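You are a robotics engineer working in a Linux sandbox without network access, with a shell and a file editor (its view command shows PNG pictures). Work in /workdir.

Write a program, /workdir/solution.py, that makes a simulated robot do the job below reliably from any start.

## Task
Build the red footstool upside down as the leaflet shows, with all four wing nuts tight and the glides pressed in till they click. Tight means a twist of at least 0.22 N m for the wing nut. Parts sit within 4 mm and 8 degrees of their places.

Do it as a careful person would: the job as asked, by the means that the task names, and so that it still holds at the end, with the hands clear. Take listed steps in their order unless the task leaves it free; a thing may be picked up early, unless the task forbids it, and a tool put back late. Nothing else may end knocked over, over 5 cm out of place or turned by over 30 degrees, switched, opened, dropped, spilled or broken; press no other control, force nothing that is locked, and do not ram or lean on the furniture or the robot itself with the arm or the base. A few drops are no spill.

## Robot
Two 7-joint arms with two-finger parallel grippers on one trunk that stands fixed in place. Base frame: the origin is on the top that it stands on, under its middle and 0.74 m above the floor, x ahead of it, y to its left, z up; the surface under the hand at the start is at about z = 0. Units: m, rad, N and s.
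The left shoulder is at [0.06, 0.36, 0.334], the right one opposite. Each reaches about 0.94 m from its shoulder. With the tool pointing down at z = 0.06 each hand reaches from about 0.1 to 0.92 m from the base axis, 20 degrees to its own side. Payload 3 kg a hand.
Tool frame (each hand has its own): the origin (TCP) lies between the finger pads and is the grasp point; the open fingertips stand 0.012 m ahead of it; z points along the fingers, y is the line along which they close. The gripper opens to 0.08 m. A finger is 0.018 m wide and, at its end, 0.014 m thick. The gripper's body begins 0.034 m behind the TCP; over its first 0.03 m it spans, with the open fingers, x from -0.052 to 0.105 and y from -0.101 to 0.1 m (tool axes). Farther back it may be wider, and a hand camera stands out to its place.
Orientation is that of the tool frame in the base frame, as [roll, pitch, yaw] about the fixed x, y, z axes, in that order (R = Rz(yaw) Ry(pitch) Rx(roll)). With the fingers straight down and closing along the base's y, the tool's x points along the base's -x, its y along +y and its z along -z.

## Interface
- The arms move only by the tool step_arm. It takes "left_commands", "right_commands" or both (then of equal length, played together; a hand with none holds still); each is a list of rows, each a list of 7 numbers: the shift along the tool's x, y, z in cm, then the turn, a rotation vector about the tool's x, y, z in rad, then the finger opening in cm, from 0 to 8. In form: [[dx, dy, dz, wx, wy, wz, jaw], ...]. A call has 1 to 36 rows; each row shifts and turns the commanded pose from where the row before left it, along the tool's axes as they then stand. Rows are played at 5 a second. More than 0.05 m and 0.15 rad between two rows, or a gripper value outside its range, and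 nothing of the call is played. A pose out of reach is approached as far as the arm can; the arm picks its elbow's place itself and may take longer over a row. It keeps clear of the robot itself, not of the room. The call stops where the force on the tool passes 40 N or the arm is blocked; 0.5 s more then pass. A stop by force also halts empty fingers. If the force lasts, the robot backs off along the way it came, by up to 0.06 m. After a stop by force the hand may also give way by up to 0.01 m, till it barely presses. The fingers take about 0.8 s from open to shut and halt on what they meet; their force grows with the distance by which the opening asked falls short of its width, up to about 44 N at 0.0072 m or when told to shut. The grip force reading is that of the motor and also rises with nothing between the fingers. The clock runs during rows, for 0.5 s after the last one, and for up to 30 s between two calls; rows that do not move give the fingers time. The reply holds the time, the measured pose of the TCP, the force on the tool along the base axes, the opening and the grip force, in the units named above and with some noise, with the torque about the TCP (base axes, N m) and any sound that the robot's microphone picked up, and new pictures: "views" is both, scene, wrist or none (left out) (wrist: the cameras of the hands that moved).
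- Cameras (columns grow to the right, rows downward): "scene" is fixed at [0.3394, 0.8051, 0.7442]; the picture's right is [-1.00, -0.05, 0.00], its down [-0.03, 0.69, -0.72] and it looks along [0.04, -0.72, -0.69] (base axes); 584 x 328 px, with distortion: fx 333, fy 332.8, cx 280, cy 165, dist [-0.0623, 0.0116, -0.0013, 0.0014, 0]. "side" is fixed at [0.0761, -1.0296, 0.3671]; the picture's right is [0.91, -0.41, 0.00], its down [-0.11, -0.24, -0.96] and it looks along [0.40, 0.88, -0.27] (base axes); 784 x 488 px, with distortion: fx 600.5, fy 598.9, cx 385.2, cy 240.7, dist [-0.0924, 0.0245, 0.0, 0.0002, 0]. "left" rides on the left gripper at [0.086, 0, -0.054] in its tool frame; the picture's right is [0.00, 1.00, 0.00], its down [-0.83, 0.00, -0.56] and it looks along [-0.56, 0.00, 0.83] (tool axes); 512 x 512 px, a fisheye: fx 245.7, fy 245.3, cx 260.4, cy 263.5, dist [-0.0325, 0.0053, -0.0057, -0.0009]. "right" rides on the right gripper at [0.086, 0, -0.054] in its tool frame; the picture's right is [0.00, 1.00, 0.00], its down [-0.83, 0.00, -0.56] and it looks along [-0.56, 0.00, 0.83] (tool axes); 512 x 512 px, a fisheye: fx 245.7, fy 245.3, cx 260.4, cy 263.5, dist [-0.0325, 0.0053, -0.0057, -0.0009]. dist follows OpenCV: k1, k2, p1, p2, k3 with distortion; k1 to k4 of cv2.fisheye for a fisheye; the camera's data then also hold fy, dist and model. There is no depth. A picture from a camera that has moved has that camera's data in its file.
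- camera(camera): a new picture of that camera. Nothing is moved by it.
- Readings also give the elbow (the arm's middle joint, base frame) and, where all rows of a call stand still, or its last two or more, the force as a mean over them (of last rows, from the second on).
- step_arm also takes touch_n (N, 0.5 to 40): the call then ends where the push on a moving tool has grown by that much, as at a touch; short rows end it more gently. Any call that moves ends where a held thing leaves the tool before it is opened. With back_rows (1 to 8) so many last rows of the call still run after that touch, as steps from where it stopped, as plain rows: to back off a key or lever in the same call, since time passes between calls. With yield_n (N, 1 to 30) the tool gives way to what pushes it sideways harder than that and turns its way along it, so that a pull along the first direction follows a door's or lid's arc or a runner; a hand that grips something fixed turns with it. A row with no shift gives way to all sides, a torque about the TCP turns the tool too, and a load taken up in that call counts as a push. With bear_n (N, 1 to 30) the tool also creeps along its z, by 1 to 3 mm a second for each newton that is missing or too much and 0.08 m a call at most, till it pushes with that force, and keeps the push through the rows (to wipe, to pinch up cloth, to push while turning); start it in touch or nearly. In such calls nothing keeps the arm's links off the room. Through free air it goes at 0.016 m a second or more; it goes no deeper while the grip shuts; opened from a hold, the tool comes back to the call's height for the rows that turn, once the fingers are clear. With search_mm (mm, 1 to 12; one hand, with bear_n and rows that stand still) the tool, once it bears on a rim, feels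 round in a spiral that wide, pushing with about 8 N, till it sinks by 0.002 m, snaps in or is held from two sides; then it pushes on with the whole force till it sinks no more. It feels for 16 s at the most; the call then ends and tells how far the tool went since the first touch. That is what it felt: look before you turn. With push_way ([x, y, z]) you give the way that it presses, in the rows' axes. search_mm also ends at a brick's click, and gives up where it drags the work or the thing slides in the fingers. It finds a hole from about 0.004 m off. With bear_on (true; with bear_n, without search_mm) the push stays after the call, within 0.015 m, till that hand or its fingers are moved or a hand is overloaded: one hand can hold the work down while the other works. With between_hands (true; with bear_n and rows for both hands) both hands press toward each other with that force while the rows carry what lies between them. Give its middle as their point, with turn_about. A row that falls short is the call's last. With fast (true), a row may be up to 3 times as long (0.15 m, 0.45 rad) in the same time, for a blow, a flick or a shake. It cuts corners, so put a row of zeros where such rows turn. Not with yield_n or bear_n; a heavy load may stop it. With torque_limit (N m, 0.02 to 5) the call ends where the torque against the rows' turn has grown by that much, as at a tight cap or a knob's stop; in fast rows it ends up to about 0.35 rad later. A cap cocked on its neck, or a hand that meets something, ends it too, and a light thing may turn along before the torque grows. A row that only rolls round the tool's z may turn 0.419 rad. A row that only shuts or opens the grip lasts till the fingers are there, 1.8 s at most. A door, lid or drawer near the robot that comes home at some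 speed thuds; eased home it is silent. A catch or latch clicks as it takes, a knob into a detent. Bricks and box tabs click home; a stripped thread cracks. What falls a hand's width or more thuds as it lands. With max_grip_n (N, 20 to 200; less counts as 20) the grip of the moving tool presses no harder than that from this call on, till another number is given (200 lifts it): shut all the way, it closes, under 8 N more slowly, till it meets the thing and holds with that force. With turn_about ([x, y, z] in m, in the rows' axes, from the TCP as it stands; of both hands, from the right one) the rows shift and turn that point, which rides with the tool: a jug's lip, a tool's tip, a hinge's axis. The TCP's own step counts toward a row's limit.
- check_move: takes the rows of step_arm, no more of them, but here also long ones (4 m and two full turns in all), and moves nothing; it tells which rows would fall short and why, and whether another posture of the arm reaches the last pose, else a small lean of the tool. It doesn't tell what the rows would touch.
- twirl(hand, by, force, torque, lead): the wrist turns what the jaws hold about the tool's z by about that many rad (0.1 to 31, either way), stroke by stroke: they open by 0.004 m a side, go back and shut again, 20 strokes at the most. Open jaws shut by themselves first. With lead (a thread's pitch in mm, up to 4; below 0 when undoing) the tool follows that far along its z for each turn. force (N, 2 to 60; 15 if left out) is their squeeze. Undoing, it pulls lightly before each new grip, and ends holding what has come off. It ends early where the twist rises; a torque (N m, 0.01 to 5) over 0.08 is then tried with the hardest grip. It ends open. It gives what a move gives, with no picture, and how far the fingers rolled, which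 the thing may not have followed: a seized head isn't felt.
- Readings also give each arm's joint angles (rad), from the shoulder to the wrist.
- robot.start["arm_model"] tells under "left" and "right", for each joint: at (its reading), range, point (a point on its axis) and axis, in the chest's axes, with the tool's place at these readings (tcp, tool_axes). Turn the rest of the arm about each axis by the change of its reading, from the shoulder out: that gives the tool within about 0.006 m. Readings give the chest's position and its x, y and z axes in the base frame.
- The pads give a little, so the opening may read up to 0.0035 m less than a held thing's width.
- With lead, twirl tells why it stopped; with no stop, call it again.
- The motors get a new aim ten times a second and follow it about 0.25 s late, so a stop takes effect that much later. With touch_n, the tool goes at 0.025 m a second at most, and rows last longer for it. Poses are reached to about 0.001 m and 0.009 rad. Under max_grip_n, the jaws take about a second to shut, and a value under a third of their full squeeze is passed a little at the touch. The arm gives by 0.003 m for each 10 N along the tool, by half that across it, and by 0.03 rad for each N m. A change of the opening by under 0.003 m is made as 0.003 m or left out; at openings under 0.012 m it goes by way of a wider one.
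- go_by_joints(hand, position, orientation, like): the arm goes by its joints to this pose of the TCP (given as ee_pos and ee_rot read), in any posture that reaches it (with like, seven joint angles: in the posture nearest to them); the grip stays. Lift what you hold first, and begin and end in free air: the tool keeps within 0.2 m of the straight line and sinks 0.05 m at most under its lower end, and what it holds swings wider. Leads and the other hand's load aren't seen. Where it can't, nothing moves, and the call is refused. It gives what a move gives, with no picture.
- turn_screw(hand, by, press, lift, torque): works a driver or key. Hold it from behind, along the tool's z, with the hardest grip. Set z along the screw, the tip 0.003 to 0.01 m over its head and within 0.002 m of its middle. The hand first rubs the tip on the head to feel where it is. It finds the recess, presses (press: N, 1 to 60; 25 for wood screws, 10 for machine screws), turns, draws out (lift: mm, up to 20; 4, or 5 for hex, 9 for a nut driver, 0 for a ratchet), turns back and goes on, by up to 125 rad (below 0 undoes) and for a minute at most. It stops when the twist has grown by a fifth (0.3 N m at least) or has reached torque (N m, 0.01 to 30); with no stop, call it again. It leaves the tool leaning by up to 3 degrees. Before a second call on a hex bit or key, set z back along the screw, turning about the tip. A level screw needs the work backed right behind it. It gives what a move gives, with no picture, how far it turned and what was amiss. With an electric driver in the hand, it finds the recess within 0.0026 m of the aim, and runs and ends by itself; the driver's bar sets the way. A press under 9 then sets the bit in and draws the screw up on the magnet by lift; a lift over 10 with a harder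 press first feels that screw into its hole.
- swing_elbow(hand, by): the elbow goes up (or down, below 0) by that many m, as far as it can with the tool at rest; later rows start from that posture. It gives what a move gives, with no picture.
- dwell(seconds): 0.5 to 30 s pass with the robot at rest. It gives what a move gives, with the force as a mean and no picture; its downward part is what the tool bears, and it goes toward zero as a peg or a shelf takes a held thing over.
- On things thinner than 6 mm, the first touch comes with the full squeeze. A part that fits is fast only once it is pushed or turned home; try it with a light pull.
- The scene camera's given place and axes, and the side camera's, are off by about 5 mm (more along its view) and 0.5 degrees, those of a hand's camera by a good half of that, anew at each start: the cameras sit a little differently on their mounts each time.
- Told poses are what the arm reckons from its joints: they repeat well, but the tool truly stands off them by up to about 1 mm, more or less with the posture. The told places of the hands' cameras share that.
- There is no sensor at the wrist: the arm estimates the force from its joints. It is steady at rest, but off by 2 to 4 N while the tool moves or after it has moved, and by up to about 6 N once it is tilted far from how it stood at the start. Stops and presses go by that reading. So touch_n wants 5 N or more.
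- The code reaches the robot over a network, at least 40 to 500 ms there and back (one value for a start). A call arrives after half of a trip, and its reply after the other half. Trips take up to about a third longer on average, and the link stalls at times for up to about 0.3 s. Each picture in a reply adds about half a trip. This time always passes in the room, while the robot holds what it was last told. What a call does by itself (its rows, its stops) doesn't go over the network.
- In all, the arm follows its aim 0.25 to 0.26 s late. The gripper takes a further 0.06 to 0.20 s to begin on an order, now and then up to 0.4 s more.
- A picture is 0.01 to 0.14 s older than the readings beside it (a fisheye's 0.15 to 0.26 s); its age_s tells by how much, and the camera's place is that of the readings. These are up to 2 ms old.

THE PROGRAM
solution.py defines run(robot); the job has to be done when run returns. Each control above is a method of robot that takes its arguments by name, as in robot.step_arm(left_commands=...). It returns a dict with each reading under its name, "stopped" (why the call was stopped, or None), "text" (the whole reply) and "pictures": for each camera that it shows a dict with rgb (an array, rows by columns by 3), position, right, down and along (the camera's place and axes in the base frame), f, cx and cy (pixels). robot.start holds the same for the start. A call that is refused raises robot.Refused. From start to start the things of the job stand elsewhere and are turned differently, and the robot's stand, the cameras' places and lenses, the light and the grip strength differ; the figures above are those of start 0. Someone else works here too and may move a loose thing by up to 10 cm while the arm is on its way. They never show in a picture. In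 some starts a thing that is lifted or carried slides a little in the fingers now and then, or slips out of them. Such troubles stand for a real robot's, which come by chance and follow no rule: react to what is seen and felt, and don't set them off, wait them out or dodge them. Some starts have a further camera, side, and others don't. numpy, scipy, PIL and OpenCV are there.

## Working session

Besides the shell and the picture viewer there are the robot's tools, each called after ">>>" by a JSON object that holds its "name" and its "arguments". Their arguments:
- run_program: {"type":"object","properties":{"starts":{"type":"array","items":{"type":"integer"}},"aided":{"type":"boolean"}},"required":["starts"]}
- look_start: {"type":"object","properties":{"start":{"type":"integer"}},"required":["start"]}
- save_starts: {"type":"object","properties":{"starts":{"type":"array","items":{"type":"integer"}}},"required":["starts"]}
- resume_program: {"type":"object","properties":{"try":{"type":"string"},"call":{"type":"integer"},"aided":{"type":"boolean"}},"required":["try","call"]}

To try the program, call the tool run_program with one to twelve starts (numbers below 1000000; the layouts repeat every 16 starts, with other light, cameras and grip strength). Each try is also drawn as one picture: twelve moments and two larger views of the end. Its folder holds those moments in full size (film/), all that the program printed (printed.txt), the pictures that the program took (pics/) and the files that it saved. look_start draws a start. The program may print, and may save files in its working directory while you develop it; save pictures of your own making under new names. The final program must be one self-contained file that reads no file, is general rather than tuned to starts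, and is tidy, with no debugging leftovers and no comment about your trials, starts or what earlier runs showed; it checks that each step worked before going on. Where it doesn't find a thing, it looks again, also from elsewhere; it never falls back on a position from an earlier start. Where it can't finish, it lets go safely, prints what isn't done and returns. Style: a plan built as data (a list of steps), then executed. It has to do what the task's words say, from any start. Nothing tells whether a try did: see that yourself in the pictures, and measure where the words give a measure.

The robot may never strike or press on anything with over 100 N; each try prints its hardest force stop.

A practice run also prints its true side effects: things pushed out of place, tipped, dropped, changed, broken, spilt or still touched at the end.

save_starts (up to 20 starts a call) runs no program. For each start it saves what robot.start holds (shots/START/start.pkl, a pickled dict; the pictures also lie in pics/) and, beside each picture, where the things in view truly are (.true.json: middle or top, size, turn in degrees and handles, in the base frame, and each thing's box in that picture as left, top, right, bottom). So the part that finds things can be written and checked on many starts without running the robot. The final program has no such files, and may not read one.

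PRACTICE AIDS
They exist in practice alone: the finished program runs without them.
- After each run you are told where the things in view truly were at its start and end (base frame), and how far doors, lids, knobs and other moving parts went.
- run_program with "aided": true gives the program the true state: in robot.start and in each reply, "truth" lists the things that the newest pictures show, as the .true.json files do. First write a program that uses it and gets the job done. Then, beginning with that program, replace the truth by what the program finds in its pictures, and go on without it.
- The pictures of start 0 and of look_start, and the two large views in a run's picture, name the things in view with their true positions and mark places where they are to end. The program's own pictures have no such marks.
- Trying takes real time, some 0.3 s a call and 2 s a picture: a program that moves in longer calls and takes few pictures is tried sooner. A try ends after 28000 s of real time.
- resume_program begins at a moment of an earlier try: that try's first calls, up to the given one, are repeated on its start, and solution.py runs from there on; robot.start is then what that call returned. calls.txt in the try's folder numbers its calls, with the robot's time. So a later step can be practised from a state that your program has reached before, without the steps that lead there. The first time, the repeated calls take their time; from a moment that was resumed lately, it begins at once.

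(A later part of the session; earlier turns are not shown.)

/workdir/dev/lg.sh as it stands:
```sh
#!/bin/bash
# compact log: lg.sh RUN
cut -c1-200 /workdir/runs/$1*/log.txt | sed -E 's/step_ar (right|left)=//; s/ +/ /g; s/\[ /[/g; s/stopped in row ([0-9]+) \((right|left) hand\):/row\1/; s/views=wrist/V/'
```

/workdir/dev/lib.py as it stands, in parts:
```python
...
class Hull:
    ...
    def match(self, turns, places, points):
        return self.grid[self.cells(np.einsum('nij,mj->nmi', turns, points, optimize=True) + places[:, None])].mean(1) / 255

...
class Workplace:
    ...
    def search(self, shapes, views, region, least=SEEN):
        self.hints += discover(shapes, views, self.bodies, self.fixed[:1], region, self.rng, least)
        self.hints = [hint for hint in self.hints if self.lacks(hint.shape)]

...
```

```bash
cd /workdir && dev/lg.sh 028 | cut -c1-190 | head -230
```

```text
#1 t3.1 r go_by_j p [139. -819.1 614.7] F [-1.2 1.6 -3.4] M [-0.24 0.06 -0.08] w80.0 g0.1 
#2 t4.4 l go_by_j p [539.8 183.7 353.3] F [0.6 1.8 -0.4] M [-0.21 0.07 -0.11] w80.0 g0.2 
#3 t6.0 l go_by_j p [599.9 360.2 359.8] F [-2.3 1.2 0. ] M [-0.05 -0.34 0.12] w80.0 g0.1 
#4 t7.0 l step_ar left_=2 V p [599.9 359.7 359.9] F [-2.3 1.1 0. ] M [-0.06 -0.34 0.11] w80.0 g0.2 
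#5 t9.4 l go_by_j p [450.2 99.7 340. ] F [-1.2 1.6 -0.2] M [-0.07 -0.11 0. ] w80.0 g0.1 
#6 t10.4 l step_ar left_=2 V p [450.3 100. 340. ] F [-1.1 1.5 -0.1] M [-0.06 -0.1 -0.01] w80.0 g0.1 
#7 t12.3 l go_by_j p [219.8 49.9 359.5] F [-0.4 1.5 -0.2] M [0.03 0.1 0. ] w80.0 g0.1 
#8 t13.3 l step_ar left_=2 V p [219.8 50.2 359.5] F [-0.6 0.9 0.7] M [0.05 0.04 -0.01] w80.0 g0.0 
#9 t16.7 l go_by_j p [440. 119.8 340. ] F [-0.3 0.1 0. ] M [-0.05 -0.16 -0.11] w80.0 g0.0 
#10 t17.7 l step_ar left_=2 V p [439.8 119.7 339.9] F [-0.4 0.1 0. ] M [-0.03 -0.15 -0.11] w80.0 g0.0 
#11 t20.7 l go_by_j p [350. 539.9 339.9] F [0.1 0.9 -0.2] M [0.05 -0.09 -0.11] w80.0 g0.2 
#12 t21.7 l step_ar left_=2 V p [350. 539.9 339.9] F [0.1 0.9 -0.2] M [0.07 -0.07 -0.12] w80.0 g0.0 
#13 t24.1 l go_by_j p [139. 818.9 613.9] F [0.4 2.3 0. ] M [-0.02 0.06 0. ] w80.0 g0.1 
#14 t27.1 r go_by_j p [600.5 -360.9 360.7] F [-1. 1.5 0.1] M [-0.12 0.17 -0.04] w80.0 g0.0 
#15 t28.8 r 2 V p [599.8 -360. 359.5] F [-1. 0.9 0.9] M [-0.09 0.04 -0.09] w80.0 g0.1 
#16 t32.4 r go_by_j p [449.7 -100.2 339.7] F [-1.3 0.9 -0.9] M [-0.2 -0.03 0.03] w80.0 g0.1 
#17 t33.4 r 2 V p [449.9 -100.3 339.6] F [-1.3 1. -0.9] M [-0.22 -0.02 0.03] w80.0 g0.1 
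#18 t35.4 r go_by_j p [220. -49.7 359.9] F [-0.3 2.1 -2.4] M [-0.37 0.02 -0.05] w80.0 g0.1 
#19 t36.4 r 2 V p [220.3 -49.7 359.8] F [-0.2 2.2 -2.5] M [-0.37 0.02 -0.06] w80.0 g0.0 
#20 t39.8 r go_by_j p [439.8 -119.7 339.9] F [-2.8 2.2 -0.8] M [-0.26 -0.12 -0.05] w80.0 g0.0 
#21 t40.8 r 2 V p [439.9 -119.7 340.1] F [-2.7 2.2 -0.6] M [-0.26 -0.12 -0.04] w80.0 g0.1 
#22 t43.1 r go_by_j p [349.8 -540.3 340. ] F [-1.1 2.4 -1.1] M [-0.15 0.13 0.01] w80.0 g0.0 
#23 t44.1 r 2 V p [350.2 -539.9 340. ] F [-1.1 2.3 -1.1] M [-0.14 0.13 0.01] w80.0 g0.1 
 found leaflet score 0.72 at [586.45 27.09 0.01] yaw -2.5 tilt 0.0 moved [0. 0. 0.] [0. 0. 0.]
 hints []
 slots sure 0.53 turned 0 bias 0.0 at [469.64 434.42 88.98]
 slots sure 0.94 turned 0 bias 0.0 at [535.11 181.83 88.98]
 slots sure 0.64 turned 180 bias 0.0 at [609.96 326.88 88.97]
 slots sure 0.82 turned 90 bias 0.0 at [191.54 445.67 88.99]
 slots sure 0.16 turned 90 bias 0.0 at [200.25 442.36 89. ]
 found holder plate score 0.95 at [428.78 309.98 -0.12] yaw 180.0 tilt 0.0 moved [0. 0. 0.] [0. 0. 0.]
 found leg score 0.90 at [191.57 445.67 -0.02] yaw -25.5 tilt 0.0 moved [0. 0. 0.] [0. 0. 0.]
 found leg score 0.86 at [469.64 434.44 -0.05] yaw -169.5 tilt 0.0 moved [0. 0. 0.] [0. 0. 0.]
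 found leg score 0.85 at [609.95 326.9 -0.06] yaw -161.0 tilt 0.0 moved [0. 0. 0.] [0. 0. 0.]
 found leg score 0.83 at [535.13 181.81 -0.05] yaw 85.6 tilt 0.0 moved [0. 0. 0.] [0. 0. 0.]
 found long rail score 0.83 at [447.57 -251.92 0.02] yaw -85.9 tilt 0.0 moved [0. 0. 0.] [0. 0. 0.]
 found long rail score 0.78 at [593.91 -323.94 -0.01] yaw -53.2 tilt 0.0 moved [0. 0. 0.] [0. 0. 0.]
 found holder bar score 0.87 at [300.82 320.35 -0.02] yaw -90.1 tilt 0.0 moved [0. 0. 0.] [0. 0. 0.]
 found long cleat score 0.77 at [292.27 -278.17 0.02] yaw 78.7 tilt 0.0 moved [0. 0. 0.] [0. 0. 0.]
 found short cleat score 0.86 at [147. -156.75 0. ] yaw -96.7 tilt 0.0 moved [0. 0. 0.] [0. 0. 0.]
 found notched rail score 0.73 at [380.42 -292.42 0.01] yaw 106.6 tilt 0.0 moved [0. 0. 0.] [0. 0. 0.]
 found notched rail score 0.69 at [463.35 -419.3 0.01] yaw -63.6 tilt 0.0 moved [0. 0. 0.] [0. 0. 0.]
 hints []
 found wing nut score 0.84 at [186.84 263.42 0. ] yaw 136.0 tilt 0.0 moved [0. 0. 0.] [0. 0. 0.]
 found wing nut score 0.76 at [271.62 452.93 -0. ] yaw -13.9 tilt 0.0 moved [0. 0. 0.] [0. 0. 0.]
 found wing nut score 0.71 at [87.25 128.78 -0. ] yaw 147.2 tilt 0.0 moved [0. 0. 0.] [0. 0. 0.]
 found wing nut score 0.68 at [216.83 11.54 0. ] yaw -104.3 tilt 0.0 moved [0. 0. 0.] [0. 0. 0.]
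 found glide score 0.75 at [533.94 38.64 0. ] yaw -169.2 tilt 0.0 moved [0. 0. 0.] [0. 0. 0.]
 found glide score 0.74 at [293.06 520.42 0. ] yaw 163.8 tilt 0.0 moved [0. 0. 0.] [0. 0. 0.]
 found glide score 0.72 at [162.57 206.92 0.01] yaw 21.2 tilt 0.0 moved [0. 0. 0.] [0. 0. 0.]
 found glide score 0.69 at [383.05 432.76 0.01] yaw -99.7 tilt 0.0 moved [0. 0. 0.] [0. 0. 0.]
 hints []
 slots sure 0.81 turned 0 bias 0.0 at [191.5 445.74 88.98]
 slots sure 0.53 turned 0 bias 0.0 at [469.63 434.52 88.96]
#24 t56.6 r go_by_j p [138.8 -819.3 614.7] F [-1.5 0.7 0.1] M [-0.15 0.02 -0.04] w80.0 g0.1 
#25 t60.1 l go_by_j p [441.9 419.1 239.9] F [-0.7 1. 0.4] M [0.05 -0.12 -0.09] w80.0 g0.1 
#26 t61.1 l step_ar left_=2 V p [441.9 419.1 239.8] F [-0.7 1. 0.4] M [0.06 -0.13 -0.07] w80.0 g0.0 
#27 t64.3 l go_by_j p [453.4 461.6 240.5] F [-0.9 0.3 0.4] M [-0.01 -0.13 -0.09] w80.0 g0.0 
#28 t65.3 l step_ar left_=2 V p [453.4 461.6 240.5] F [-0.8 0.3 0.4] M [-0.02 -0.12 -0.1 ] w80.0 g0.0 
#29 t68.1 l go_by_j p [497.2 450.9 240.5] F [0.1 0.9 1.7] M [-0.04 -0.05 -0.06] w80.0 g0.1 
#30 t69.2 l step_ar left_=2 V p [497.1 450.9 240.6] F [0.1 0.9 1.7] M [-0.02 -0.05 -0.06] w80.0 g0.1 
 slots sure 1.27 turned 0 bias 0.0 at [469.63 434.52 88.96]
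 slots sure 0.64 turned 0 bias 0.0 at [609.96 326.92 88.93]
 slots sure 0.94 turned 0 bias 0.0 at [535.06 181.82 88.96]
== saved s0_1 at call 30, cpu 12
-- choose leg: l0.4 x0 z169 p-0 w24 from [535. 182. -0.] to [299. -106. 55.] (0.1s)
#31 t70.5 l step_ar left_=1 p [497.2 450.5 240.5] F [-0.5 0.4 1.3] M [-0.05 -0.07 -0.04] w40.0 g0.1 
#32 t72.4 l go_by_j p [535.1 181.8 233.8] F [0.1 1. 0.2] M [-0.07 0.1 -0.04] w40.0 g0.0 
#33 t73.4 l step_ar left_=2 V p [535.1 182. 233.8] F [0. 0.9 0.1] M [-0.06 0.11 -0.05] w40.0 g0.1 
 refit leg score 0.71 at [534.53 182.14 -0.04] yaw 85.1 tilt 0.0 moved [0.28 0.56 0.01] [-0. -0. -0.41]
 slots sure 0.50 turned 0 bias 0.5 at [534.52 182.14 88.96]
#34 t75.5 l step_ar left_=7 touch=10 p [534.5 181.9 199.6] F [0.1 0.6 1.5] M [0.02 -0.04 0.05] w40.0 g0.1 
#35 t76.5 l step_ar left_=2 V p [534.4 181.9 199.6] F [0.1 0.6 1.5] M [0.02 -0.02 0.05] w40.0 g0.1 
 refit leg score 0.70 at [534.75 181.9 -0.03] yaw 85.1 tilt 0.0 moved [-0.22 -0.22 0.01] [-0.01 -0. 0.01]
 slots sure 0.50 turned 0 bias 0.5 at [534.72 181.9 88.97]
#36 t78.4 l step_ar left_=6 touch=10 p [534.1 182.1 168.7] F [-1.4 0.5 2.4] M [-0.1 -0.16 0.04] w40.0 g0.0 
#37 t79.6 l step_ar left_=1 p [534.1 182.1 168.9] F [-1.4 0.5 2.6] M [-0.1 -0.17 0.02] w24.2 g36.0 
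#38 t81.1 l step_ar left_=5 p [534.2 182.4 233.4] F [0.5 1.6 0.1] M [-0.2 0.05 -0.1 ] w0.0 g28.1 row5 the held thing left the tool 
!! TROUBLE the leg slipped out of the fingers < rise reach move play check_hold
-- review [534.2 182.4 233.4]
#39 t82.5 l go_by_j p [566.1 182.8 240.3] F [-1.3 1.9 -0.5] M [-0.23 -0.23 0.06] w0.0 g28.3 
#40 t83.5 l step_ar left_=2 V p [565.7 183. 239.9] F [-0.7 3.1 0.9] M [-0.32 -0.06 0.02] w0.0 g28.0 
#41 t85.0 l go_by_j p [654.4 252. 320. ] F [-1. 1.3 -0.5] M [-0.12 -0.17 -0.17] w0.0 g27.9 
#42 t86.0 l step_ar left_=2 V p [654.3 252.1 319.7] F [-1.1 0.1 0.5] M [0. -0.14 -0.13] w0.0 g27.9 
#43 t88.0 l go_by_j p [654.3 113.2 320.1] F [0.8 2.9 0.6] M [-0.25 0.14 -0.04] w0.0 g28.3 
#44 t89.0 l step_ar left_=2 V p [654.3 113.4 320.1] F [0.7 2.9 0.7] M [-0.25 0.14 -0.06] w0.0 g28.2 
 refit top score 0.68 at [372.59 5.98 0.59] yaw 90.8 tilt 0.0 moved [0.61 -0.18 0.59] [0.01 -0.03 0.03]
 refit leg score 0.89 at [609.51 327.41 -0.06] yaw -160.8 tilt 0.0 moved [0.27 -0.58 0.01] [-0. 0.01 0.27]
 refit glide score 0.76 at [534.02 38.71 0. ] yaw -169.2 tilt 0.0 moved [-0.1 -0.05 0. ] [0. 0. -0.]
 refit holder plate score 0.88 at [429.12 310.63 -0.23] yaw 179.9 tilt 0.0 moved [-0.41 -0.54 -0.03] [0. -0. -0.05]
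 slots sure 0.35 turned 180 bias 0.0 at [534.9 185.61 89.01]
 slots sure 0.29 turned 180 bias 0.0 at [550.64 185.18 89. ]
 found leg score 0.80 at [534.95 185.54 0.02] yaw 85.3 tilt 0.0 moved [0. 0. 0.] [0. 0. 0.]
 hints []
-- choose leg: l0.3 x0 z169 p-0 w24 from [535. 186. 0.] to [299. -105. 56.] (0.1s)
#45 t91.5 l step_ar left_=1 p [654.3 113.4 320.1] F [0.8 3. 0.6] M [-0.24 0.16 -0.06] w40.0 g0.0 
#46 t93.5 l go_by_j p [535.3 185.6 233.9] F [-0.7 0.1 0.6] M [0.08 -0.11 0.05] w40.0 g0.1 
#47 t94.6 l step_ar left_=2 V p [535.4 185.4 233.9] F [-0.7 0.1 0.6] M [0.08 -0.11 0.06] w40.0 g0.0 
 refit leg score 0.77 at [534.99 184.66 0.02] yaw 86.0 tilt 0.0 moved [-0.88 -0.11 0. ] [-0. -0. 0.69]
 slots sure 0.50 turned 0 bias 0.5 at [534.97 184.67 89.02]
#48 t96.9 l step_ar left_=8 touch=10 p [535.5 185.1 198.8] F [-0.6 1.5 -0.1] M [-0.15 -0.08 0.05] w40.0 g0.0 
#49 t97.9 l step_ar left_=2 V p [535.4 185.1 198.8] F [-0.6 1.5 0. ] M [-0.15 -0.08 0.07] w40.0 g0.0 
 refit leg score 0.75 at [535.09 184.9 0.03] yaw 86.0 tilt 0.0 moved [0.24 -0.08 0.01] [-0. -0.01 0. ]
 slots sure 0.50 turned 0 bias 0.5 at [535.07 184.9 89.03]
#50 t99.8 l step_ar left_=6 touch=10 p [535.4 185.4 169.1] F [0.3 1.5 1.9] M [-0.07 0.09 0.09] w40.0 g0.0 
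#51 t101.1 l step_ar left_=1 p [535.3 185.7 168.9] F [0.4 1.4 2.1] M [-0.03 0.08 0.06] w23.2 g36.3 
#52 t102.7 l step_ar left_=5 p [534.9 185.4 233.7] F [0.8 0. -1.2] M [0.09 0.11 -0.11] w23.2 g36.3 
#53 t103.7 l step_ar left_=2 V p [535. 185.3 233.8] F [0.8 0. -1.4] M [0.09 0.11 -0.1 ] w23.2 g36.1 
 held leg score 0.74 at [534.9 184.38 65.11] yaw 85.7 tilt 0.3 moved [-0.73 0.28 -0.31] [0.07 0.37 0.06]
#54 t105.8 l go_by_j p [401.6 -29. 424.9] F [0. 2.5 -0.2] M [-0.09 -0.02 -0.04] w23.2 g36.2 
#55 t107.1 l go_by_j p [298.7 -104.5 264.1] F [1.4 1.2 -0.4] M [0.02 0.04 -0.12] w23.2 g35.3 
#56 t108.1 l step_ar left_=2 V p [298.9 -104.3 264.8] F [0.1 1.8 0.3] M [-0.11 -0.03 -0.15] w23.2 g36.4 
 held leg score 0.88 at [299.52 -103.7 96.08] yaw 0.9 tilt 0.3 moved [0.34 -0.61 0.02] [0.09 -0.03 -0.27]
 refit top score 0.85 at [372.94 5.04 0.09] yaw 90.7 tilt 0.1 moved [-0.88 -0.26 0.09] [-0.06 0.05 -0.05]
#57 t109.1 l step_ar left_=1 p [299.2 -106. 264.5] F [-1.4 2.3 -0.7] M [-0.12 0. -0.13] w23.2 g35.6 
#58 t110.5 l step_ar left_=4 touch=10 p [299.3 -106.1 244.9] F [-1.9 1.1 1.2] M [-0.05 -0.17 0.07] w23.2 g36.6 
#59 t111.5 l step_ar left_=2 V p [299.3 -106.1 245. ] F [-1.8 1.1 1.2] M [-0.04 -0.15 0.07] w23.2 g35.7 
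 held leg score 0.87 at [300.16 -105.45 76.44] yaw 1.1 tilt 0.3 moved [-0. -0.31 -0.16] [-0.05 0.05 -0.15]
 refit top score 0.81 at [373.07 5.11 0.33] yaw 90.7 tilt 0.1 moved [0.07 -0.01 0.33] [-0.1 0. -0.02]
#60 t112.5 l step_ar left_=1 touch=10 p [298.8 -106. 240.7] F [-0.3 2.2 0.7] M [-0.19 0.07 0.02] w23.2 g36.1 
#61 t116.2 l step_ar left_=14 touch=8 p [299.1 -106.6 224.2] F [-0.5 1.7 2.3] M [-0.16 -0.03 0. ] w23.2 g35.9 row14 TOUCH 
#62 t117.2 l step_ar left_=1 p [298.7 -106.5 224. ] F [-1.9 1.4 0.8] M [-0.09 -0.13 -0.03] w32.2 g0.0 
#63 t118.4 l step_ar left_=3 p [298.4 -105.9 263.6] F [0.1 1.4 -1.2] M [-0.05 -0.03 -0.19] w32.2 g0.0 
#64 t119.2 l step_ar left_=1 p [299.6 -107.2 263.9] F [-1.4 1.8 2. ] M [-0.12 -0.13 -0.1 ] w32.2 g0.0 
#65 t120.2 l step_ar left_=2 V p [299.6 -107.2 264. ] F [-1.4 1.9 2. ] M [-0.11 -0.12 -0.11] w32.2 g0.1 
 refit top score 0.80 at [373.04 5.22 -0.04] yaw 90.7 tilt 0.1 moved [0.17 0.14 -0.04] [-0.09 0.05 0.01]
 refit leg score 0.85 at [299.65 -105.55 55.05] yaw 0.7 tilt 0.1 moved [0.38 0.2 0.1 ] [-0.07 0.02 0.02]
 slots sure 0.50 turned 0 bias 0.5 at [299.55 -105.36 144.05]
== saved s1_1 at call 65, cpu 15
-- choose leg: l0.4 x0 z169 p-0 w24 from [610. 327. -0.] to [447. 116. 55.] (0.1s)
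#66 t121.4 l step_ar left_=1 p [299.5 -107.2 264. ] F [-1.4 1.9 2. ] M [-0.12 -0.12 -0.11] w40.3 g0.0 
#67 t123.6 l go_by_j p [448.7 -5. 336.6] F [-1.3 1. 0.6] M [-0.08 -0.18 0.01] w40.3 g0.0 
#68 t127.1 l go_by_j p [609.6 327.4 234.3] F [1.1 -0.3 -1.3] M [0.14 0.06 -0.02] w40.3 g0.1 
#69 t128.1 l step_ar left_=2 V p [609.6 327.4 233.9] F [0.7 -0.2 -0.8] M [0.13 0.03 -0.01] w40.3 g0.1 
 refit leg score 0.78 at [610.07 327.64 -0.05] yaw -161.1 tilt 0.0 moved [-0.61 -0.03 0.01] [-0.01 -0.01 -0.33]
 slots sure 0.50 turned 0 bias 0.5 at [610.08 327.62 88.95]
#70 t130.2 l step_ar left_=7 touch=10 p [610.2 327.4 198.7] F [0.9 1.6 1.4] M [-0.15 0.05 0. ] w40.3 g0.1 
#71 t131.2 l step_ar left_=2 V p [610.1 327.4 199. ] F [0.9 1.6 1.4] M [-0.15 0.05 -0.02] w40.3 g0.1 
 refit leg score 0.84 at [610.26 327.48 -0.04] yaw -161.4 tilt 0.0 moved [-0.14 0.22 0.02] [-0. -0.01 -0.29]
 slots sure 0.50 turned 0 bias 0.5 at [610.29 327.46 88.96]
#72 t133.1 l step_ar left_=6 touch=10 p [610.5 327.5 169.1] F [0.1 1.6 2. ] M [-0.19 0.02 0.04] w40.3 g0.1 
#73 t134.3 l step_ar left_=1 p [610.5 327.4 169. ] F [0. 1.4 2. ] M [-0.21 0.01 0.02] w23.2 g35.5 
#74 t135.9 l step_ar left_=5 p [610. 327.3 234.4] F [0. 1.5 -2.2] M [-0.03 0.03 -0.13] w23.2 g36.2 
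#75 t136.9 l step_ar left_=2 V p [610. 327.3 234.1] F [0. 1.5 -2.2] M [-0.05 0.04 -0.15] w23.2 g35.8 
 held leg score 0.80 at [609.38 327.85 65.36] yaw -162.0 tilt 0.2 moved [0.67 0.55 -0.26] [0.26 0.03 0.71]
#76 t139.1 l go_by_j p [447.4 116.4 263.9] F [-0.1 2.2 -0.9] M [-0.15 0.05 0.01] w23.2 g35.8 
#77 t140.9 l step_ar left_=2 V p [446.3 116.3 263.6] F [0. 0.9 0.2] M [0. 0.05 -0.03] w23.2 g35.7 
 held leg score 0.85 at [446.38 117.29 95.09] yaw -179.9 tilt 0.2 moved [0.14 0.23 -0.23] [-0.17 -0.18 0.14]
 refit top score 0.77 at [373.14 5.68 0.04] yaw 90.7 tilt 0.1 moved [0.44 -0.21 0.04] [0.09 -0.02 0.03]
#78 t141.8 l step_ar left_=1 p [447.5 115.5 263.3] F [0.6 0.8 -0.3] M [0.02 0.04 0.01] w23.2 g35.8 
#79 t143.2 l step_ar left_=4 touch=10 p [447.7 115.5 244.5] F [-1.7 1.3 -0.2] M [-0.14 -0.18 0.06] w23.2 g36.1 
#80 t144.2 l step_ar left_=2 V p [447.7 115.5 244.7] F [-1.8 1.3 -0.2] M [-0.12 -0.18 0.07] w23.2 g36.1 
 held leg score 0.86 at [446.17 116.38 76.39] yaw -179.5 tilt 0.3 moved [0.21 -0.08 -0.2 ] [-0.05 0.09 0.11]
 refit top score 0.77 at [373.03 5.71 0.18] yaw 90.7 tilt 0.1 moved [0.04 0.01 0.18] [0.09 0.01 0. ]
#81 t145.2 l step_ar left_=1 touch=10 p [447.8 115.6 240.7] F [-0.4 1.6 0.5] M [-0.05 -0.04 0.04] w23.2 g36.0 
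#82 t148.8 l step_ar left_=14 touch=8 p [447.7 115.2 224.1] F [-1. 0.6 1.6] M [0.01 -0.07 0.07] w23.0 g36.3 row14 TOUCH 
#83 t150.3 l step_ar left_=1 p [447.6 115.6 224. ] F [-1.5 0.7 -0.2] M [0.06 -0.14 0.04] w32.2 g0.0 
#84 t151.5 l step_ar left_=3 p [447.3 115.8 263.7] F [0. 1.2 -0.5] M [-0.06 0.03 -0.13] w32.2 g0.1 
#85 t152.5 l step_ar left_=2 V p [447.4 115.9 263.5] F [0. 1.2 -0.4] M [-0.07 0.04 -0.14] w32.2 g0.0 
 refit top score 0.77 at [373.06 5.53 0.18] yaw 90.7 tilt 0.1 moved [-0.19 -0.12 0.18] [0.08 -0.01 0. ]
 refit leg score 0.84 at [446.63 116.22 55.65] yaw -178.9 tilt 0.0 moved [0.2 0.24 0.57] [0.02 0.09 0.38]
 slots sure 0.50 turned 0 bias 0.5 at [446.62 116.25 144.65]
== saved s1_2 at call 85, cpu 16
-- choose leg: l0.5 x0 z169 p-0 w24 from [470. 435. -0.] to [450. -103. 55.] (0.1s)
#86 t153.7 l step_ar left_=1 p [447.4 115.9 263.5] F [0. 1.2 -0.4] M [-0.05 0.05 -0.13] w40.0 g0.0 
#87 t155.3 l go_by_j p [482.6 222.3 334.8] F [-0.5 1.2 0.7] M [-0.05 -0.2 -0.04] w40.0 g0.1 
#88 t157.6 l go_by_j p [469.9 434.5 233.9] F [1.9 0.4 0.6] M [0.09 0.08 -0.05] w40.0 g0.1 
#89 t158.6 l step_ar left_=2 V p [469.9 434.7 233.8] F [1.8 0.7 0. ] M [0. 0.12 -0.05] w40.0 g0.1 
 refit leg score 0.59 at [469.53 434.43 -0.04] yaw -169.7 tilt 0.0 moved [0.1 0.08 0. ] [-0. -0.01 -0.17]
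 slots sure 0.50 turned 0 bias 0.5 at [469.54 434.42 88.96]
#90 t160.7 l step_ar left_=7 touch=10 p [470. 434.8 199.2] F [-0.2 0.6 0.9] M [-0.16 -0.07 0.07] w40.0 g0.0 
#91 t161.7 l step_ar left_=2 V p [469.9 434.8 199.3] F [-0.2 0.6 0.9] M [-0.16 -0.05 0.08] w40.0 g0.1 
 refit leg score 0.67 at [469.61 434.14 -0.03] yaw -169.1 tilt 0.0 moved [-0.04 0.31 0.01] [-0. -0.01 0.6 ]
 slots sure 0.50 turned 0 bias 0.5 at [469.64 434.12 88.97]
#92 t163.6 l step_ar left_=6 touch=10 p [469.5 433.8 168.2] F [-0.1 0.7 1.3] M [0.02 0.01 0.01] w40.0 g0.1 
#93 t164.6 l step_ar left_=1 p [469.7 434.1 169.3] F [-0.6 2.1 1.9] M [-0.18 -0.09 -0.08] w24.2 g36.1 
#94 t166.2 l step_ar left_=5 p [469.8 434. 233.5] F [-0.2 1. -1.5] M [-0.05 -0.05 -0.22] w24.2 g35.6 
#95 t167.2 l step_ar left_=2 V p [469.6 433.9 233.7] F [0.2 2.1 -1.1] M [-0.1 0. -0.19] w24.2 g36.2 
 held leg score 0.69 at [469.43 433.81 64.93] yaw -169.3 tilt 0.4 moved [0.12 0.69 -0.23] [0.17 0.1 0.59]
#96 t170.3 l go_by_j p [449.3 -104. 263.7] F [1.2 3.7 -0.5] M [-0.22 0.18 -0.15] w24.2 g35.7 
#97 t171.3 l step_ar left_=2 V p [449.6 -103.6 263.8] F [1.2 3.7 -0.5] M [-0.21 0.2 -0.15] w24.2 g36.1 
 held leg score 0.81 at [450.38 -103.01 95.32] yaw 90.3 tilt 0.3 moved [1.02 -0.56 -0.29] [-0.11 0.11 -0.02]
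 refit top score 0.77 at [373.18 5.6 -0.12] yaw 90.7 tilt 0.1 moved [0.09 -0.04 -0.12] [-0.07 0.02 -0.05]
#98 t172.3 l step_ar left_=1 p [448. -103.5 264. ] F [0.6 1.4 -0.3] M [0.05 0.08 -0.09] w24.2 g36.5 
#99 t173.7 l step_ar left_=4 touch=10 p [448.6 -103.5 244.8] F [-0.1 0.9 1.1] M [0.03 -0.05 0.01] w24.2 g36.0 
#100 t174.7 l step_ar left_=2 V p [448.5 -103.6 244.9] F [-0.1 0.9 0.9] M [0.04 -0.07 0. ] w24.2 g35.3 
 held leg score 0.81 at [449.43 -103.62 76.51] yaw 90.8 tilt 0.2 moved [0.47 -0.28 -0.1 ] [-0.01 -0.22 -0.06]
 refit top score 0.73 at [373.2 5.51 0.02] yaw 90.7 tilt 0.0 moved [-0.09 0.05 0.02] [-0.05 0. -0.01]
#101 t175.7 l step_ar left_=1 touch=10 p [447.7 -103.8 240.9] F [0.9 1. 1. ] M [-0.05 0.1 0.06] w24.2 g35.7 
#102 t179.3 l step_ar left_=14 touch=8 p [448.3 -104. 224.4] F [0.2 -0.2 2. ] M [0.07 -0.05 0.02] w24.2 g35.5 row14 TOUCH 
#103 t180.8 l step_ar left_=1 p [448.2 -104. 224.3] F [0.4 -0.1 1.7] M [0.07 -0.04 0.03] w33.1 g0.0 
#104 t182.0 l step_ar left_=3 p [447.2 -103.2 263.7] F [1. -0.8 -0.4] M [0.19 0.03 -0.06] w33.1 g0.1 
#105 t183.0 l step_ar left_=2 V p [447.3 -103.3 263.4] F [1. -0.8 -0.3] M [0.2 0.02 -0.06] w33.1 g0.2 
 refit top score 0.77 at [373.34 5.28 -0.05] yaw 90.7 tilt 0.1 moved [-0.25 -0.05 -0.05] [-0.07 -0.02 0.06]
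 refit leg score 0.79 at [449.63 -104.04 55.68] yaw 91.0 tilt 0.1 moved [-0.36 0.13 0.68] [-0.04 -0.05 0.24]
 slots sure 0.50 turned 0 bias 0.5 at [449.45 -104.16 144.68]
== saved s1_3 at call 105, cpu 16
-- choose leg: l2.9 x0 z169 p50 w24 from [192. 446. -0.] to [297. 114. 55.] (2.5s)
#106 t186.7 l step_ar left_=1 p [447.3 -103.3 263.4] F [1. -0.7 -0.3] M [0.19 0.02 -0.05] w40.0 g0.1 
#107 t188.7 l go_by_j p [483.5 184.5 335.3] F [-0.5 0.9 1.3] M [0.05 -0.18 -0.04] w40.0 g0.0 
#108 t191.5 l go_by_j p [191.4 445.9 234.3] F [-1.1 1.7 -1.7] M [0.06 0. 0.17] w40.0 g0.0 
#109 t192.5 l step_ar left_=2 V p [191.8 445.9 234.3] F [-1.1 1.8 -1.7] M [0.04 0. 0.14] w40.0 g0.1 
 refit leg score 0.84 at [191.63 446. -0.01] yaw -25.0 tilt 0.0 moved [0.01 0.3 0. ] [-0. 0. 0.49]
 slots sure 0.50 turned 0 bias 0.5 at [191.64 446.01 88.99]
#110 t194.7 l step_ar left_=7 touch=10 p [191.9 446. 198.8] F [-2.5 3.1 0. ] M [0. -0.35 0.41] w40.0 g0.2 
#111 t195.7 l step_ar left_=2 V p [191.8 446. 198.9] F [-2.4 3.1 0. ] M [-0.01 -0.35 0.43] w40.0 g0.1 
 refit leg score 0.81 at [191.7 445.73 -0.01] yaw -25.2 tilt 0.0 moved [0.18 -0.21 0. ] [-0. 0. -0.18]
 slots sure 0.50 turned 0 bias 0.5 at [191.71 445.75 88.99]
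#112 t197.6 l step_ar left_=6 touch=10 p [191.6 446.1 168.7] F [-2.2 2.8 -0.3] M [-0.06 -0.18 0.28] w40.0 g0.2 
#113 t198.8 l step_ar left_=1 p [191.6 446.2 168.7] F [-2.2 2.9 -0.3] M [-0.06 -0.18 0.29] w23.0 g36.3 
#114 t200.4 l step_ar left_=5 p [191.6 445.8 234.1] F [-1.8 3.3 -3. ] M [-0.1 -0.08 0.18] w21.6 g36.3 
#115 t201.4 l step_ar left_=2 V p [191.6 445.9 233.9] F [-1.9 3.3 -3. ] M [-0.09 -0.11 0.19] w21.6 g35.5 
 held leg score 0.32 at [194.15 445.35 65. ] yaw -25.9 tilt 2.2 moved [0.41 0.12 0.43] [0.23 -1.9 1.64]
#116 t204.8 l go_by_j p [296.7 114.4 263.7] F [-1.3 3.3 -0.1] M [-0.04 -0.03 0.19] w21.6 g35.7 
#117 t205.8 l step_ar left_=2 V p [296.6 114.5 264.1] F [-1.1 2.9 -0.1] M [-0.04 -0.01 0.07] w21.6 g36.1 
 held leg score 0.58 at [295.76 114.1 91.97] yaw -89.4 tilt 1.0 moved [-1.63 -0.09 3.01] [-0.19 1.13 -0.87]
 refit top score 0.93 at [372.87 5.64 0.01] yaw 90.7 tilt 0.0 moved [0.36 0.46 0.01] [0. 0. 0.]
#118 t206.7 l step_ar left_=1 p [298.7 111.8 266.8] F [-2.8 2.3 -2.2] M [0.04 -0.07 -0.08] w21.6 g35.6 
#119 t208.2 l step_ar left_=4 touch=10 p [298.8 111.4 255.8] F [-0.6 3.5 1.2] M [-0.17 -0.09 0.2 ] w21.6 g36.1 row4 TOUCH 
!! TROUBLE the left hand met something < action set_in insert feel reach
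#120 t209.0 l step_ar left_=1 p [298.1 112.5 263.7] F [-1.9 3.3 -1.5] M [0.04 -0.14 0.02] w21.6 g36.0 
-- review [298.8 111.4 255.8]
#121 t212.2 l go_by_j p [328.1 126.9 245.6] F [4.7 6.4 14.7] M [-0.15 0.06 -0.05] w21.6 g35.9 
#122 t213.2 l step_ar left_=2 V p [327.9 126.9 245.4] F [4.4 6.1 14.1] M [-0.2 0.05 -0.05] w21.6 g36.3 
 OTHER POSTURE [1.79 -1.12 -1.03 2.7 -0.92 1.34 -0.99] [1.26 -1.07 -0.37 2.6 -0.35 1.43 -0.33]
#123 t214.6 l go_by_j p [332.6 140.3 280.7] F [-0.1 1.6 1.2] M [-0.17 -0.09 -0.21] w0.0 g27.4 stopped (left hand): the held thing left the tool 
!! TROUBLE the leg slipped out of the fingers < travel follow_path <genexpr> swing check_hold
-- review [332.6 140.3 280.7]
#124 t216.8 l go_by_j p [331.9 278.8 319.7] F [-0.5 1.5 -0.4] M [-0.06 -0.11 -0.15] w0.0 g27.8 
#125 t217.8 l step_ar left_=2 V p [332.4 278.6 320.2] F [-0.9 1.4 0.5] M [-0.06 -0.16 -0.14] w0.0 g26.9 
```

View /workdir/runs/028_start14/film.png

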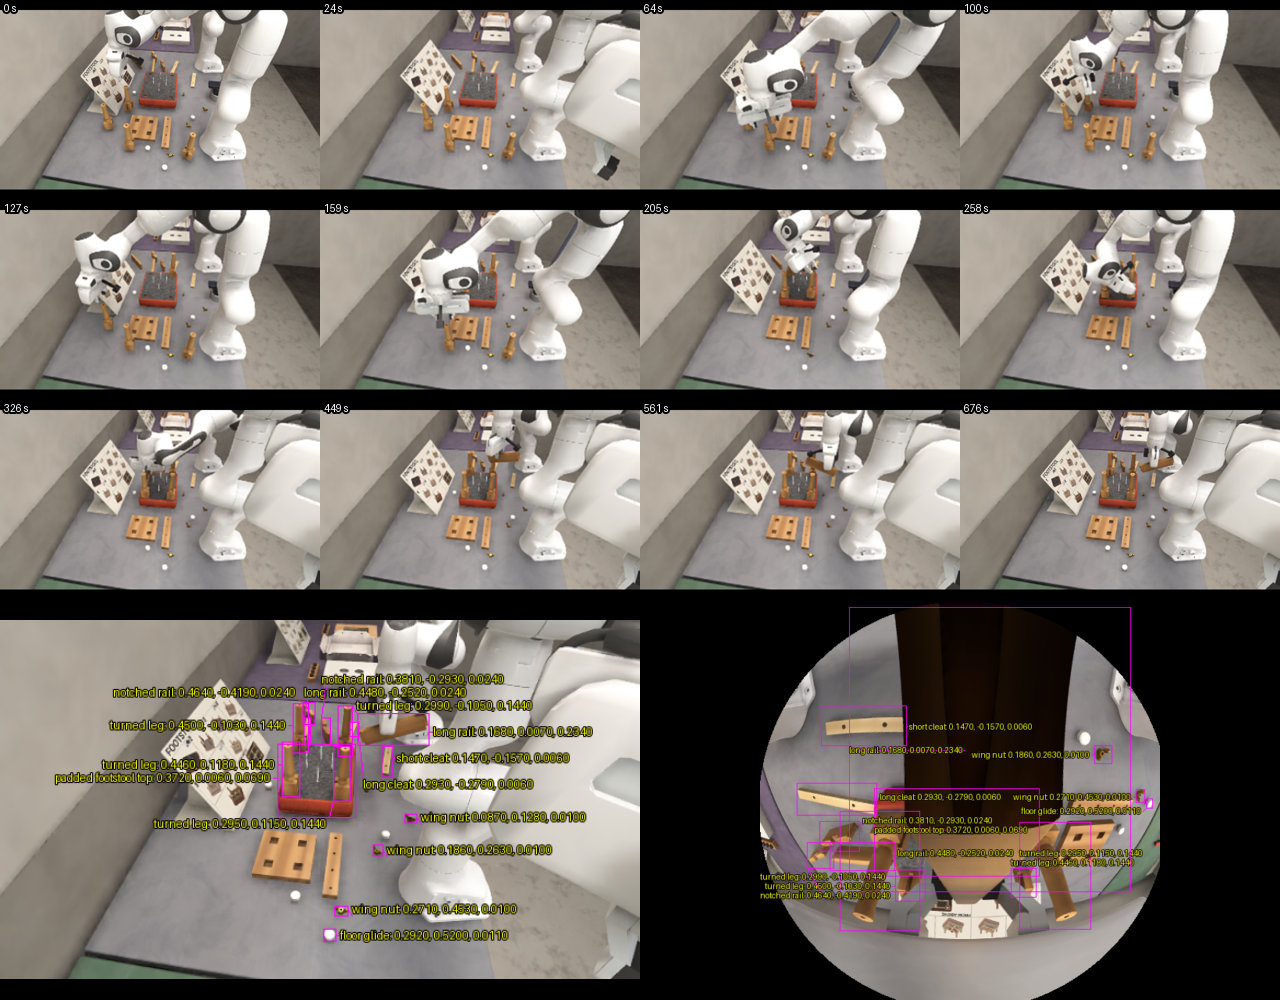

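```bash
cd /workdir && cat > dev/lg.sh <<'EOF'
#!/bin/bash
# compact log: lg.sh RUN [from_call [to_call]]   (env V=1 keeps force/torque and look rows)
python3 - "$@" <<'PY'
import sys,re,glob,os
f=glob.glob(f'/workdir/runs/{sys.argv[1]}*/log.txt')[0]; a=int(sys.argv[2]) if len(sys.argv)>2 else 0; b=int(sys.argv[3]) if len(sys.argv)>3 else 1e9
call=0; V=os.environ.get('V')
for l in open(f):
    m=re.match(r'#(\d+)',l); call=int(m[1]) if m else call
    if not a<=call<=b: continue
    l=re.sub(r'step_ar (right|left_)=','',l.rstrip()); l=re.sub(r' +',' ',l).replace('[ ','[').replace(' ]',']').replace('views=wrist','V').replace('go_by_j','J')
    l=re.sub(r'stopped in row (\d+) \((right|left) hand\):',r'row\1',l); l=re.sub(r'(\d)\.(?=[ \]])',r'\1',l)
    if l.startswith((' refit',' held',' nut',' found')): l=re.sub(r'(\.\d)\d(?=[ \]])',lambda m:m[1],l.split(' at ')[1]).join([l.split(' at ')[0].replace('score ','')+' ',''])
    if not V:
        l=re.sub(r' M \[.*?\]','',l); l=re.sub(r' g[\d.]+','',l)
        if ' V ' in l: l=l.split(' ')[0]+' V'
        f3=re.search(r' F \[(.*?)\]',l)
        if f3 and max(abs(float(x)) for x in f3[1].split())<5: l=l.replace(f3[0],'')
    print(l[:230])
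PY
EOF
dev/lg.sh 028 124 215
```

```text
#124 t216.8 l J p [331.9 278.8 319.7] w0.0
#125 V
#126 t219.7 l J p [359.8 156.2 239.8] w0.0
#127 V
#128 t223.5 l J p [348.1 113.2 239.9] w0.0
#129 V
 refit top 0.84 [372.8 5.5 0.2] yaw 90.8 tilt 0.1 moved [-0.2 -0.0 0.2] [0.0 -0.1 0.0]
 refit wing nut 0.82 [186.8 263.7 0.0] yaw 135.2 tilt 0.0 moved [0.2 -0.2 0.0] [0 0 -0.7]
 refit wing nut 0.84 [217.2 11.6 -0] yaw -104.5 tilt 0.0 moved [-0.2 0.3 -0] [-0 0 -0.2]
 refit glide 0.69 [162.6 207.0 0.0] yaw 21.2 tilt 0.0 moved [0.1 0.0 0] [0 0 0]
 refit holder plate 0.80 [428.7 309.9 -0.3] yaw 179.9 tilt 0.0 moved [0.4 0.6 -0.0] [0.0 -0 0.0]
 refit holder bar 0.88 [300.8 320.4 -0.0] yaw -90.0 tilt 0.0 moved [-0.0 0.1 -0.0] [-0 -0 0.0]
 slots sure 0.16 turned 90 bias 0.0 at [356.68 201.75 89]
 slots sure 0.11 turned 90 bias 0.0 at [360.94 222.37 89]
 slots sure 0.17 turned 90 bias 0.0 at [357.6 201.9 89]
 slots sure 0.20 turned 180 bias 0.0 at [379.38 272.32 89]
 slots sure 0.04 turned 0 bias 0.0 at [375.37 210.92 89]
 slots sure 0.00 turned 0 bias 0.0 at [383.71 273.62 88.99]
 slots sure 0.27 turned 90 bias 0.0 at [463.77 271.94 89]
 slots sure 0.00 turned 90 bias 0.0 at [380.63 303.94 89]
 slots sure 0.19 turned 0 bias 0.0 at [359.62 214.81 89]
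 slots sure 0.22 turned 180 bias 0.0 at [378.09 272.45 89]
 slots sure 0.17 turned 90 bias 0.0 at [357.56 201.83 89]
 slots sure 0.00 turned 0 bias 0.0 at [360.99 218.52 89]
 slots sure 0.00 turned 0 bias 0.0 at [305.63 307.97 35.56]
 slots sure 0.30 turned 0 bias 0.0 at [367.58 248.26 40.37]
 slots sure 0.25 turned 90 bias 0.0 at [361.11 222.62 89]
 slots sure 0.18 turned 90 bias 0.0 at [351.06 213.68 89]
 slots sure 1.72 turned 90 bias 0.0 at [366.63 259.09 34.5]
 slots sure 0.38 turned 90 bias 0.0 at [425.01 311.74 38.09]
 found leg 0.72 [352.7 171.1 32.8] yaw 170.7 tilt 89.3 moved [0 0 0] [0 0 0]
 hints []
-- choose leg: l4.4 x-2 z102 p60 w27 from [353 171 33] to [296 114 56] (0.5s)
#130 t229.5 l 1 p [348.1 113.3 239.9] w43.5
#131 t233.9 l J p [368.3 271.9 118.9] w43.5
#132 V
 refit leg 0.70 [353.3 170.5 33.9] yaw 171.3 tilt 90.1 moved [-0.3 -0.3 -0.5] [0.5 0.5 -0.0]
 slots sure 0.50 turned 0 bias 0.5 at [366.93 258.55 33.75]
#133 t237.8 l 11 touch=10 p [368.9 271.2 67.5] w43.5
#134 V
 refit leg 0.55 [353.4 171.6 33.5] yaw 170.6 tilt 89.3 moved [-0.5 0.7 0.9] [-0.6 -0.5 -0.5]
 slots sure 0.50 turned 0 bias 0.5 at [367.12 259.52 34.67]
#135 t240.7 l 6 touch=10 p [368.7 272.5 38.1] w43.5
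#136 t242.4 l 1 p [368.6 272.5 38.1] w26.5
#137 t244.4 l 6 p [368.7 272.8 119] w26.5
#138 V
 held leg 0.45 [351.1 171.4 115.1] yaw 169.7 tilt 89.9 moved [-0.6 0.0 0.3] [0.1 -0.4 1.4]
#139 t247.4 l J p [368.2 273.1 288.4] w26.5
#140 t252.2 l J p [299.2 116.2 263.9] w26.5
#141 V
 held leg 0.49 [297.2 114.1 160.8] yaw -89.7 tilt 0.6 moved [-0.2 -0.0 0.0] [-0.0 0.2 -0.5]
 refit top 0.85 [372.6 5.0 0.0] yaw 90.7 tilt 0.0 moved [-0.5 0.1 0.0] [-0.0 -0 -0.0]
#142 t254.2 l 1 p [299.1 116.3 264] w26.5
#143 t258.4 l 18 touch=10 p [300.2 115.1 179.3] w26.5
#144 V
 held leg 0.55 [297.0 113.8 76.2] yaw -89.1 tilt 0.1 moved [-0.2 -0.0 -0.0] [-0.0 0.1 -0.0]
 refit top 0.85 [373.2 6.0 0.2] yaw 90.6 tilt 0.1 moved [1 -0.6 0.2] [0.0 0.0 -0.1]
#145 t260.4 l 1 touch=10 p [301.1 116.2 175.9] w26.5
#146 t261.2 l 1 touch=10 p [299.6 116.9 175.9] w26.5
#147 t264.6 l 14 touch=8 p [299.1 116.8 158.2] w26.5 row14 TOUCH
#148 t265.6 l 1 p [299.1 116.8 158.2] w35.4
#149 t267.6 l 7 p [299.1 117.1 264.2] w35.4
#150 V
 refit top 0.91 [372.8 5.8 0.2] yaw 90.7 tilt 0.0 moved [-0.1 0.3 0.2] [0 0.0 0.1]
 refit leg 0.86 [296.2 115.1 55.4] yaw -88.8 tilt 0.2 moved [-0.3 -0.2 0.2] [0.0 -0.1 0.4]
 slots sure 0.50 turned 0 bias 0.5 at [296.27 115.36 144.43]
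== saved s1_4 at call 150, cpu 25
-- choose long rail: r1.2 x-22 z41 p-0 w16 from [594 -324 -0] to [448 7 68] (1.0s)
#151 t271.0 r 1 p [139.3 -819.5 614.6] w32.0
#152 t273.1 l J p [465.1 349.4 435.4] w35.4
#153 t275.9 l J p [139 819.9 614.7] w35.4
#154 t278.3 r J p [403.7 -795.1 534.5] w32.0
#155 t281.5 r J p [580.7 -306.1 106.5] w32.0
#156 V
 refit long rail 0.85 [592.9 -323.9 -0.0] yaw -53.3 tilt 0.0 moved [-0.3 -0.9 0.0] [0 -0 -0.0]
#157 t284.8 r 8 touch=10 p [579.6 -306.8 71] w32.0
#158 V
 refit long rail 0.83 [592.6 -323.8 -0.0] yaw -53.2 tilt 0.0 moved [-0.2 -0.1 0] [-0 0 0.0]
#159 t287.7 r 6 touch=10 p [580 -306.5 40.7] w32.0
#160 t288.9 r 1 p [580.1 -306.5 40.7] w15.6
#161 t290.5 r 5 p [579.7 -307 107] w15.6
#162 V
 held long rail 0.88 [592.4 -324.4 65.7] yaw -53.3 tilt 0.9 moved [-0.2 0.7 0.0] [0.8 -0.2 0.1]
#163 t296.6 r J p [556.9 -147.5 390.1] w15.9
#164 t299.2 r J p [447.7 -15.3 369.4] w15.9
#165 t300.2 r J p [447.9 -15.3 289.1] w15.9
#166 V
 held long rail 0.83 [448.0 6 248.1] yaw 90.7 tilt 0.8 moved [-0.3 -0.0 -0.0] [-0.0 0.4 -0.0]
 refit top 0.94 [372.1 4.9 -0.1] yaw 90.7 tilt 0.0 moved [-0.9 0.6 -0.1] [0.0 -0.0 -0.0]
#167 t302.2 r 1 p [446.1 -16.3 288.6] w15.9
#168 t307.8 r 25 touch=10 p [445.9 -16.8 166.7] w15.6
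#169 t308.6 r 1 touch=10 p [446.7 -15.6 166.3] w15.6
#170 V
 held long rail 0.63 [447.2 5.3 125.6] yaw 90.5 tilt 0.2 moved [-0.5 -0.2 -0.3] [-0.2 0.0 0.1]
 refit top 0.82 [372.9 4.8 0.4] yaw 90.7 tilt 0.0 moved [-0.1 -0.8 0.4] [0.0 -0.0 -0.0]
#171 t310.6 r 1 touch=10 p [447.6 -14.8 163.3] w15.6
#172 t316.3 r 36 touch=8 p [448.8 -15.7 126.7] w15.9 row26 TOUCH
#173 t318.4 r 17 touch=20 p [448.9 -15.5 126.4] w15.9 row7 TOUCH
#174 t320.5 r 7 p [448.3 -14.6 166.4] w15.9
#175 V
 held long rail 0.58 [448.7 12.1 132.9] yaw 91.0 tilt 16.9 moved [-0.9 0.0 -6.5] [0.0 17.0 -0.1]
 refit top 0.78 [372.7 5.0 0.4] yaw 90.9 tilt 0.1 moved [0.2 0.1 0.4] [0.0 0 0.1]
#176 t323.3 r 4 touch=10 p [447.5 -9.4 161.6] w15.9
#177 t326.0 r 36 touch=8 p [448 -9.3 150.5] w15.6 row10 TOUCH
#178 t328.6 r 33 touch=20 p [450.5 -11.8 144.2] w15.9 row10 TOUCH
#179 t330.1 r 4 p [446.7 -9.7 166] w15.9
#180 V
 held long rail 0.02 [447.1 6.5 126.5] yaw 89.5 tilt 0.8 moved [-0.2 0.1 -0.3] [0.2 0.9 1.5]
 refit top 0.70 [372.8 5.1 0.4] yaw 90.9 tilt 0.1 moved [0.0 -0.3 0.4] [0.1 -0.0 0.0]
#181 t332.1 r 1 touch=10 p [447.9 -9.2 161.9] w15.9
#182 t335.0 r 36 touch=8 p [448.6 -9.8 149.5] w15.9 row11 TOUCH
#183 t337.3 r 32 touch=20 p [449.7 -11.5 145.3] w15.9 row8 TOUCH
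#184 t338.8 r 4 p [448.6 -9.4 165.9] w15.9
#185 V
 held long rail 0.02 [449.0 7.2 127.6] yaw 89.4 tilt 3.0 moved [-0.9 0.1 -1.1] [0.1 2.8 1.4]
 refit top 0.68 [372.8 5.3 0.4] yaw 90.8 tilt 0.1 moved [0.2 -0.1 0.4] [0.1 0.0 -0.0]
#186 t340.8 r 1 touch=10 p [446.5 -10.1 161.4] w15.9
#187 t343.4 r 36 touch=8 p [446.9 -9.9 150] w15.9 row10 TOUCH
#188 t345.8 r 32 touch=20 p [448 -11.2 145.1] w15.9 row9 TOUCH
#189 t347.2 r 4 p [446.2 -9.7 165.3] w15.9
#190 V
 held long rail 0.10 [446.6 7.0 127.4] yaw 92.2 tilt 3.6 moved [-1.1 -0.1 -1.2] [-0.2 3.7 -1.2]
 refit top 0.70 [373.2 5.0 0.5] yaw 90.8 tilt 0.1 moved [-0.3 -0.5 0.5] [0.1 -0.0 0.0]
#191 t349.3 r 1 touch=10 p [449.3 -8.4 161.9] w15.9
#192 t352.1 r 36 touch=8 p [448.9 -8.9 149.6] w15.9 row11 TOUCH
#193 t354.5 r 32 touch=20 p [450.2 -10.2 144.8] w15.9 row9 TOUCH
#194 t356.0 r 4 p [449 -8.8 166.2] w15.9
#195 V
 held long rail 0.02 [449.9 7.3 127.5] yaw 88.8 tilt 2.3 moved [-0.8 0.1 -0.9] [0.2 2.3 2.0]
 refit top 0.67 [372.8 5.3 0.5] yaw 90.8 tilt 0.1 moved [0.2 0.2 0.5] [0.1 0 -0.0]
#196 t358.1 r 1 touch=10 p [446.6 -11.6 161.9] w15.9
#197 t360.7 r 36 touch=8 p [447.5 -10.9 150.5] w15.9 row10 TOUCH
#198 t363.2 r 33 touch=20 p [448.6 -12.2 145.1] w15.9 row9 TOUCH
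#199 t364.7 r 4 p [447.2 -11.3 165.1] w15.9
#200 V
 held long rail 0.01 [447.8 5.0 125.6] yaw 90.1 tilt 0.6 moved [-0.1 0.0 -0.1] [0.0 0.3 0.4]
 refit top 0.69 [373.0 5.1 0.4] yaw 90.8 tilt 0.1 moved [-0.1 -0.3 0.4] [0.1 0.0 -0]
#201 t366.7 r 1 touch=10 p [446.9 -8.5 161.4] w15.9
#202 t369.5 r 36 touch=8 p [448.1 -9.1 149.4] w15.9 row11 TOUCH
#203 t371.5 r 32 touch=20 p [448.6 -10 146.1] w15.9 row7 TOUCH
#204 t373.0 r 4 p [447 -9.3 165.8] w15.9
#205 V
 held long rail 0.23 [447.0 7.3 127.5] yaw 92.3 tilt 3.0 moved [-1.0 -0.1 -1.1] [-0.2 2.8 -1.2]
 refit top 0.78 [373.0 5.1 0.4] yaw 90.8 tilt 0.1 moved [0.0 -0.1 0.4] [0.0 0.0 0.0]
#206 t375.7 r 1 touch=10 p [447.9 -8.9 161.8] w15.9
#207 t377.6 r 36 touch=8 p [448.5 -9.1 156.1] w15.9 row7 TOUCH
#208 t378.6 r 2 p [448.2 -8.4 165.2] w15.9
#209 V
 held long rail 0.20 [449.1 4.4 126.6] yaw 89.9 tilt 1.7 moved [-2.2 0.0 0.1] [0.1 1.6 1.0]
 refit top 0.77 [372.9 5.2 0.5] yaw 90.9 tilt 0.1 moved [0.0 0 0.5] [0.1 0.0 0.0]
#210 t380.8 r 2 touch=10 p [450.7 -5 161.2] w15.9
#211 t382.4 r 36 touch=8 p [450.9 -5.6 159.7] w15.6 row4 TOUCH
#212 t383.3 r 1 p [449.6 -5.4 164] w15.6
#213 t384.1 r 1 p [450.8 -5.3 165.3] w15.6
#214 V
 held long rail 0.45 [451.2 6.7 126.8] yaw 90.5 tilt 0.4 moved [-0.1 0.0 -0.1] [0.0 0.5 0.4]
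 refit top 0.77 [372.7 5.2 0.5] yaw 90.9 tilt 0.1 moved [0.0 0.0 0.5] [0.1 0.0 0.0]
#215 t386.4 r 2 touch=10 p [448.4 -2.7 162.8] w15.6
```

```bash
cd /workdir && python3 dev/vv.py 028 1.0 1 166 170 175 180 185 214
```

```text
(no output)
```

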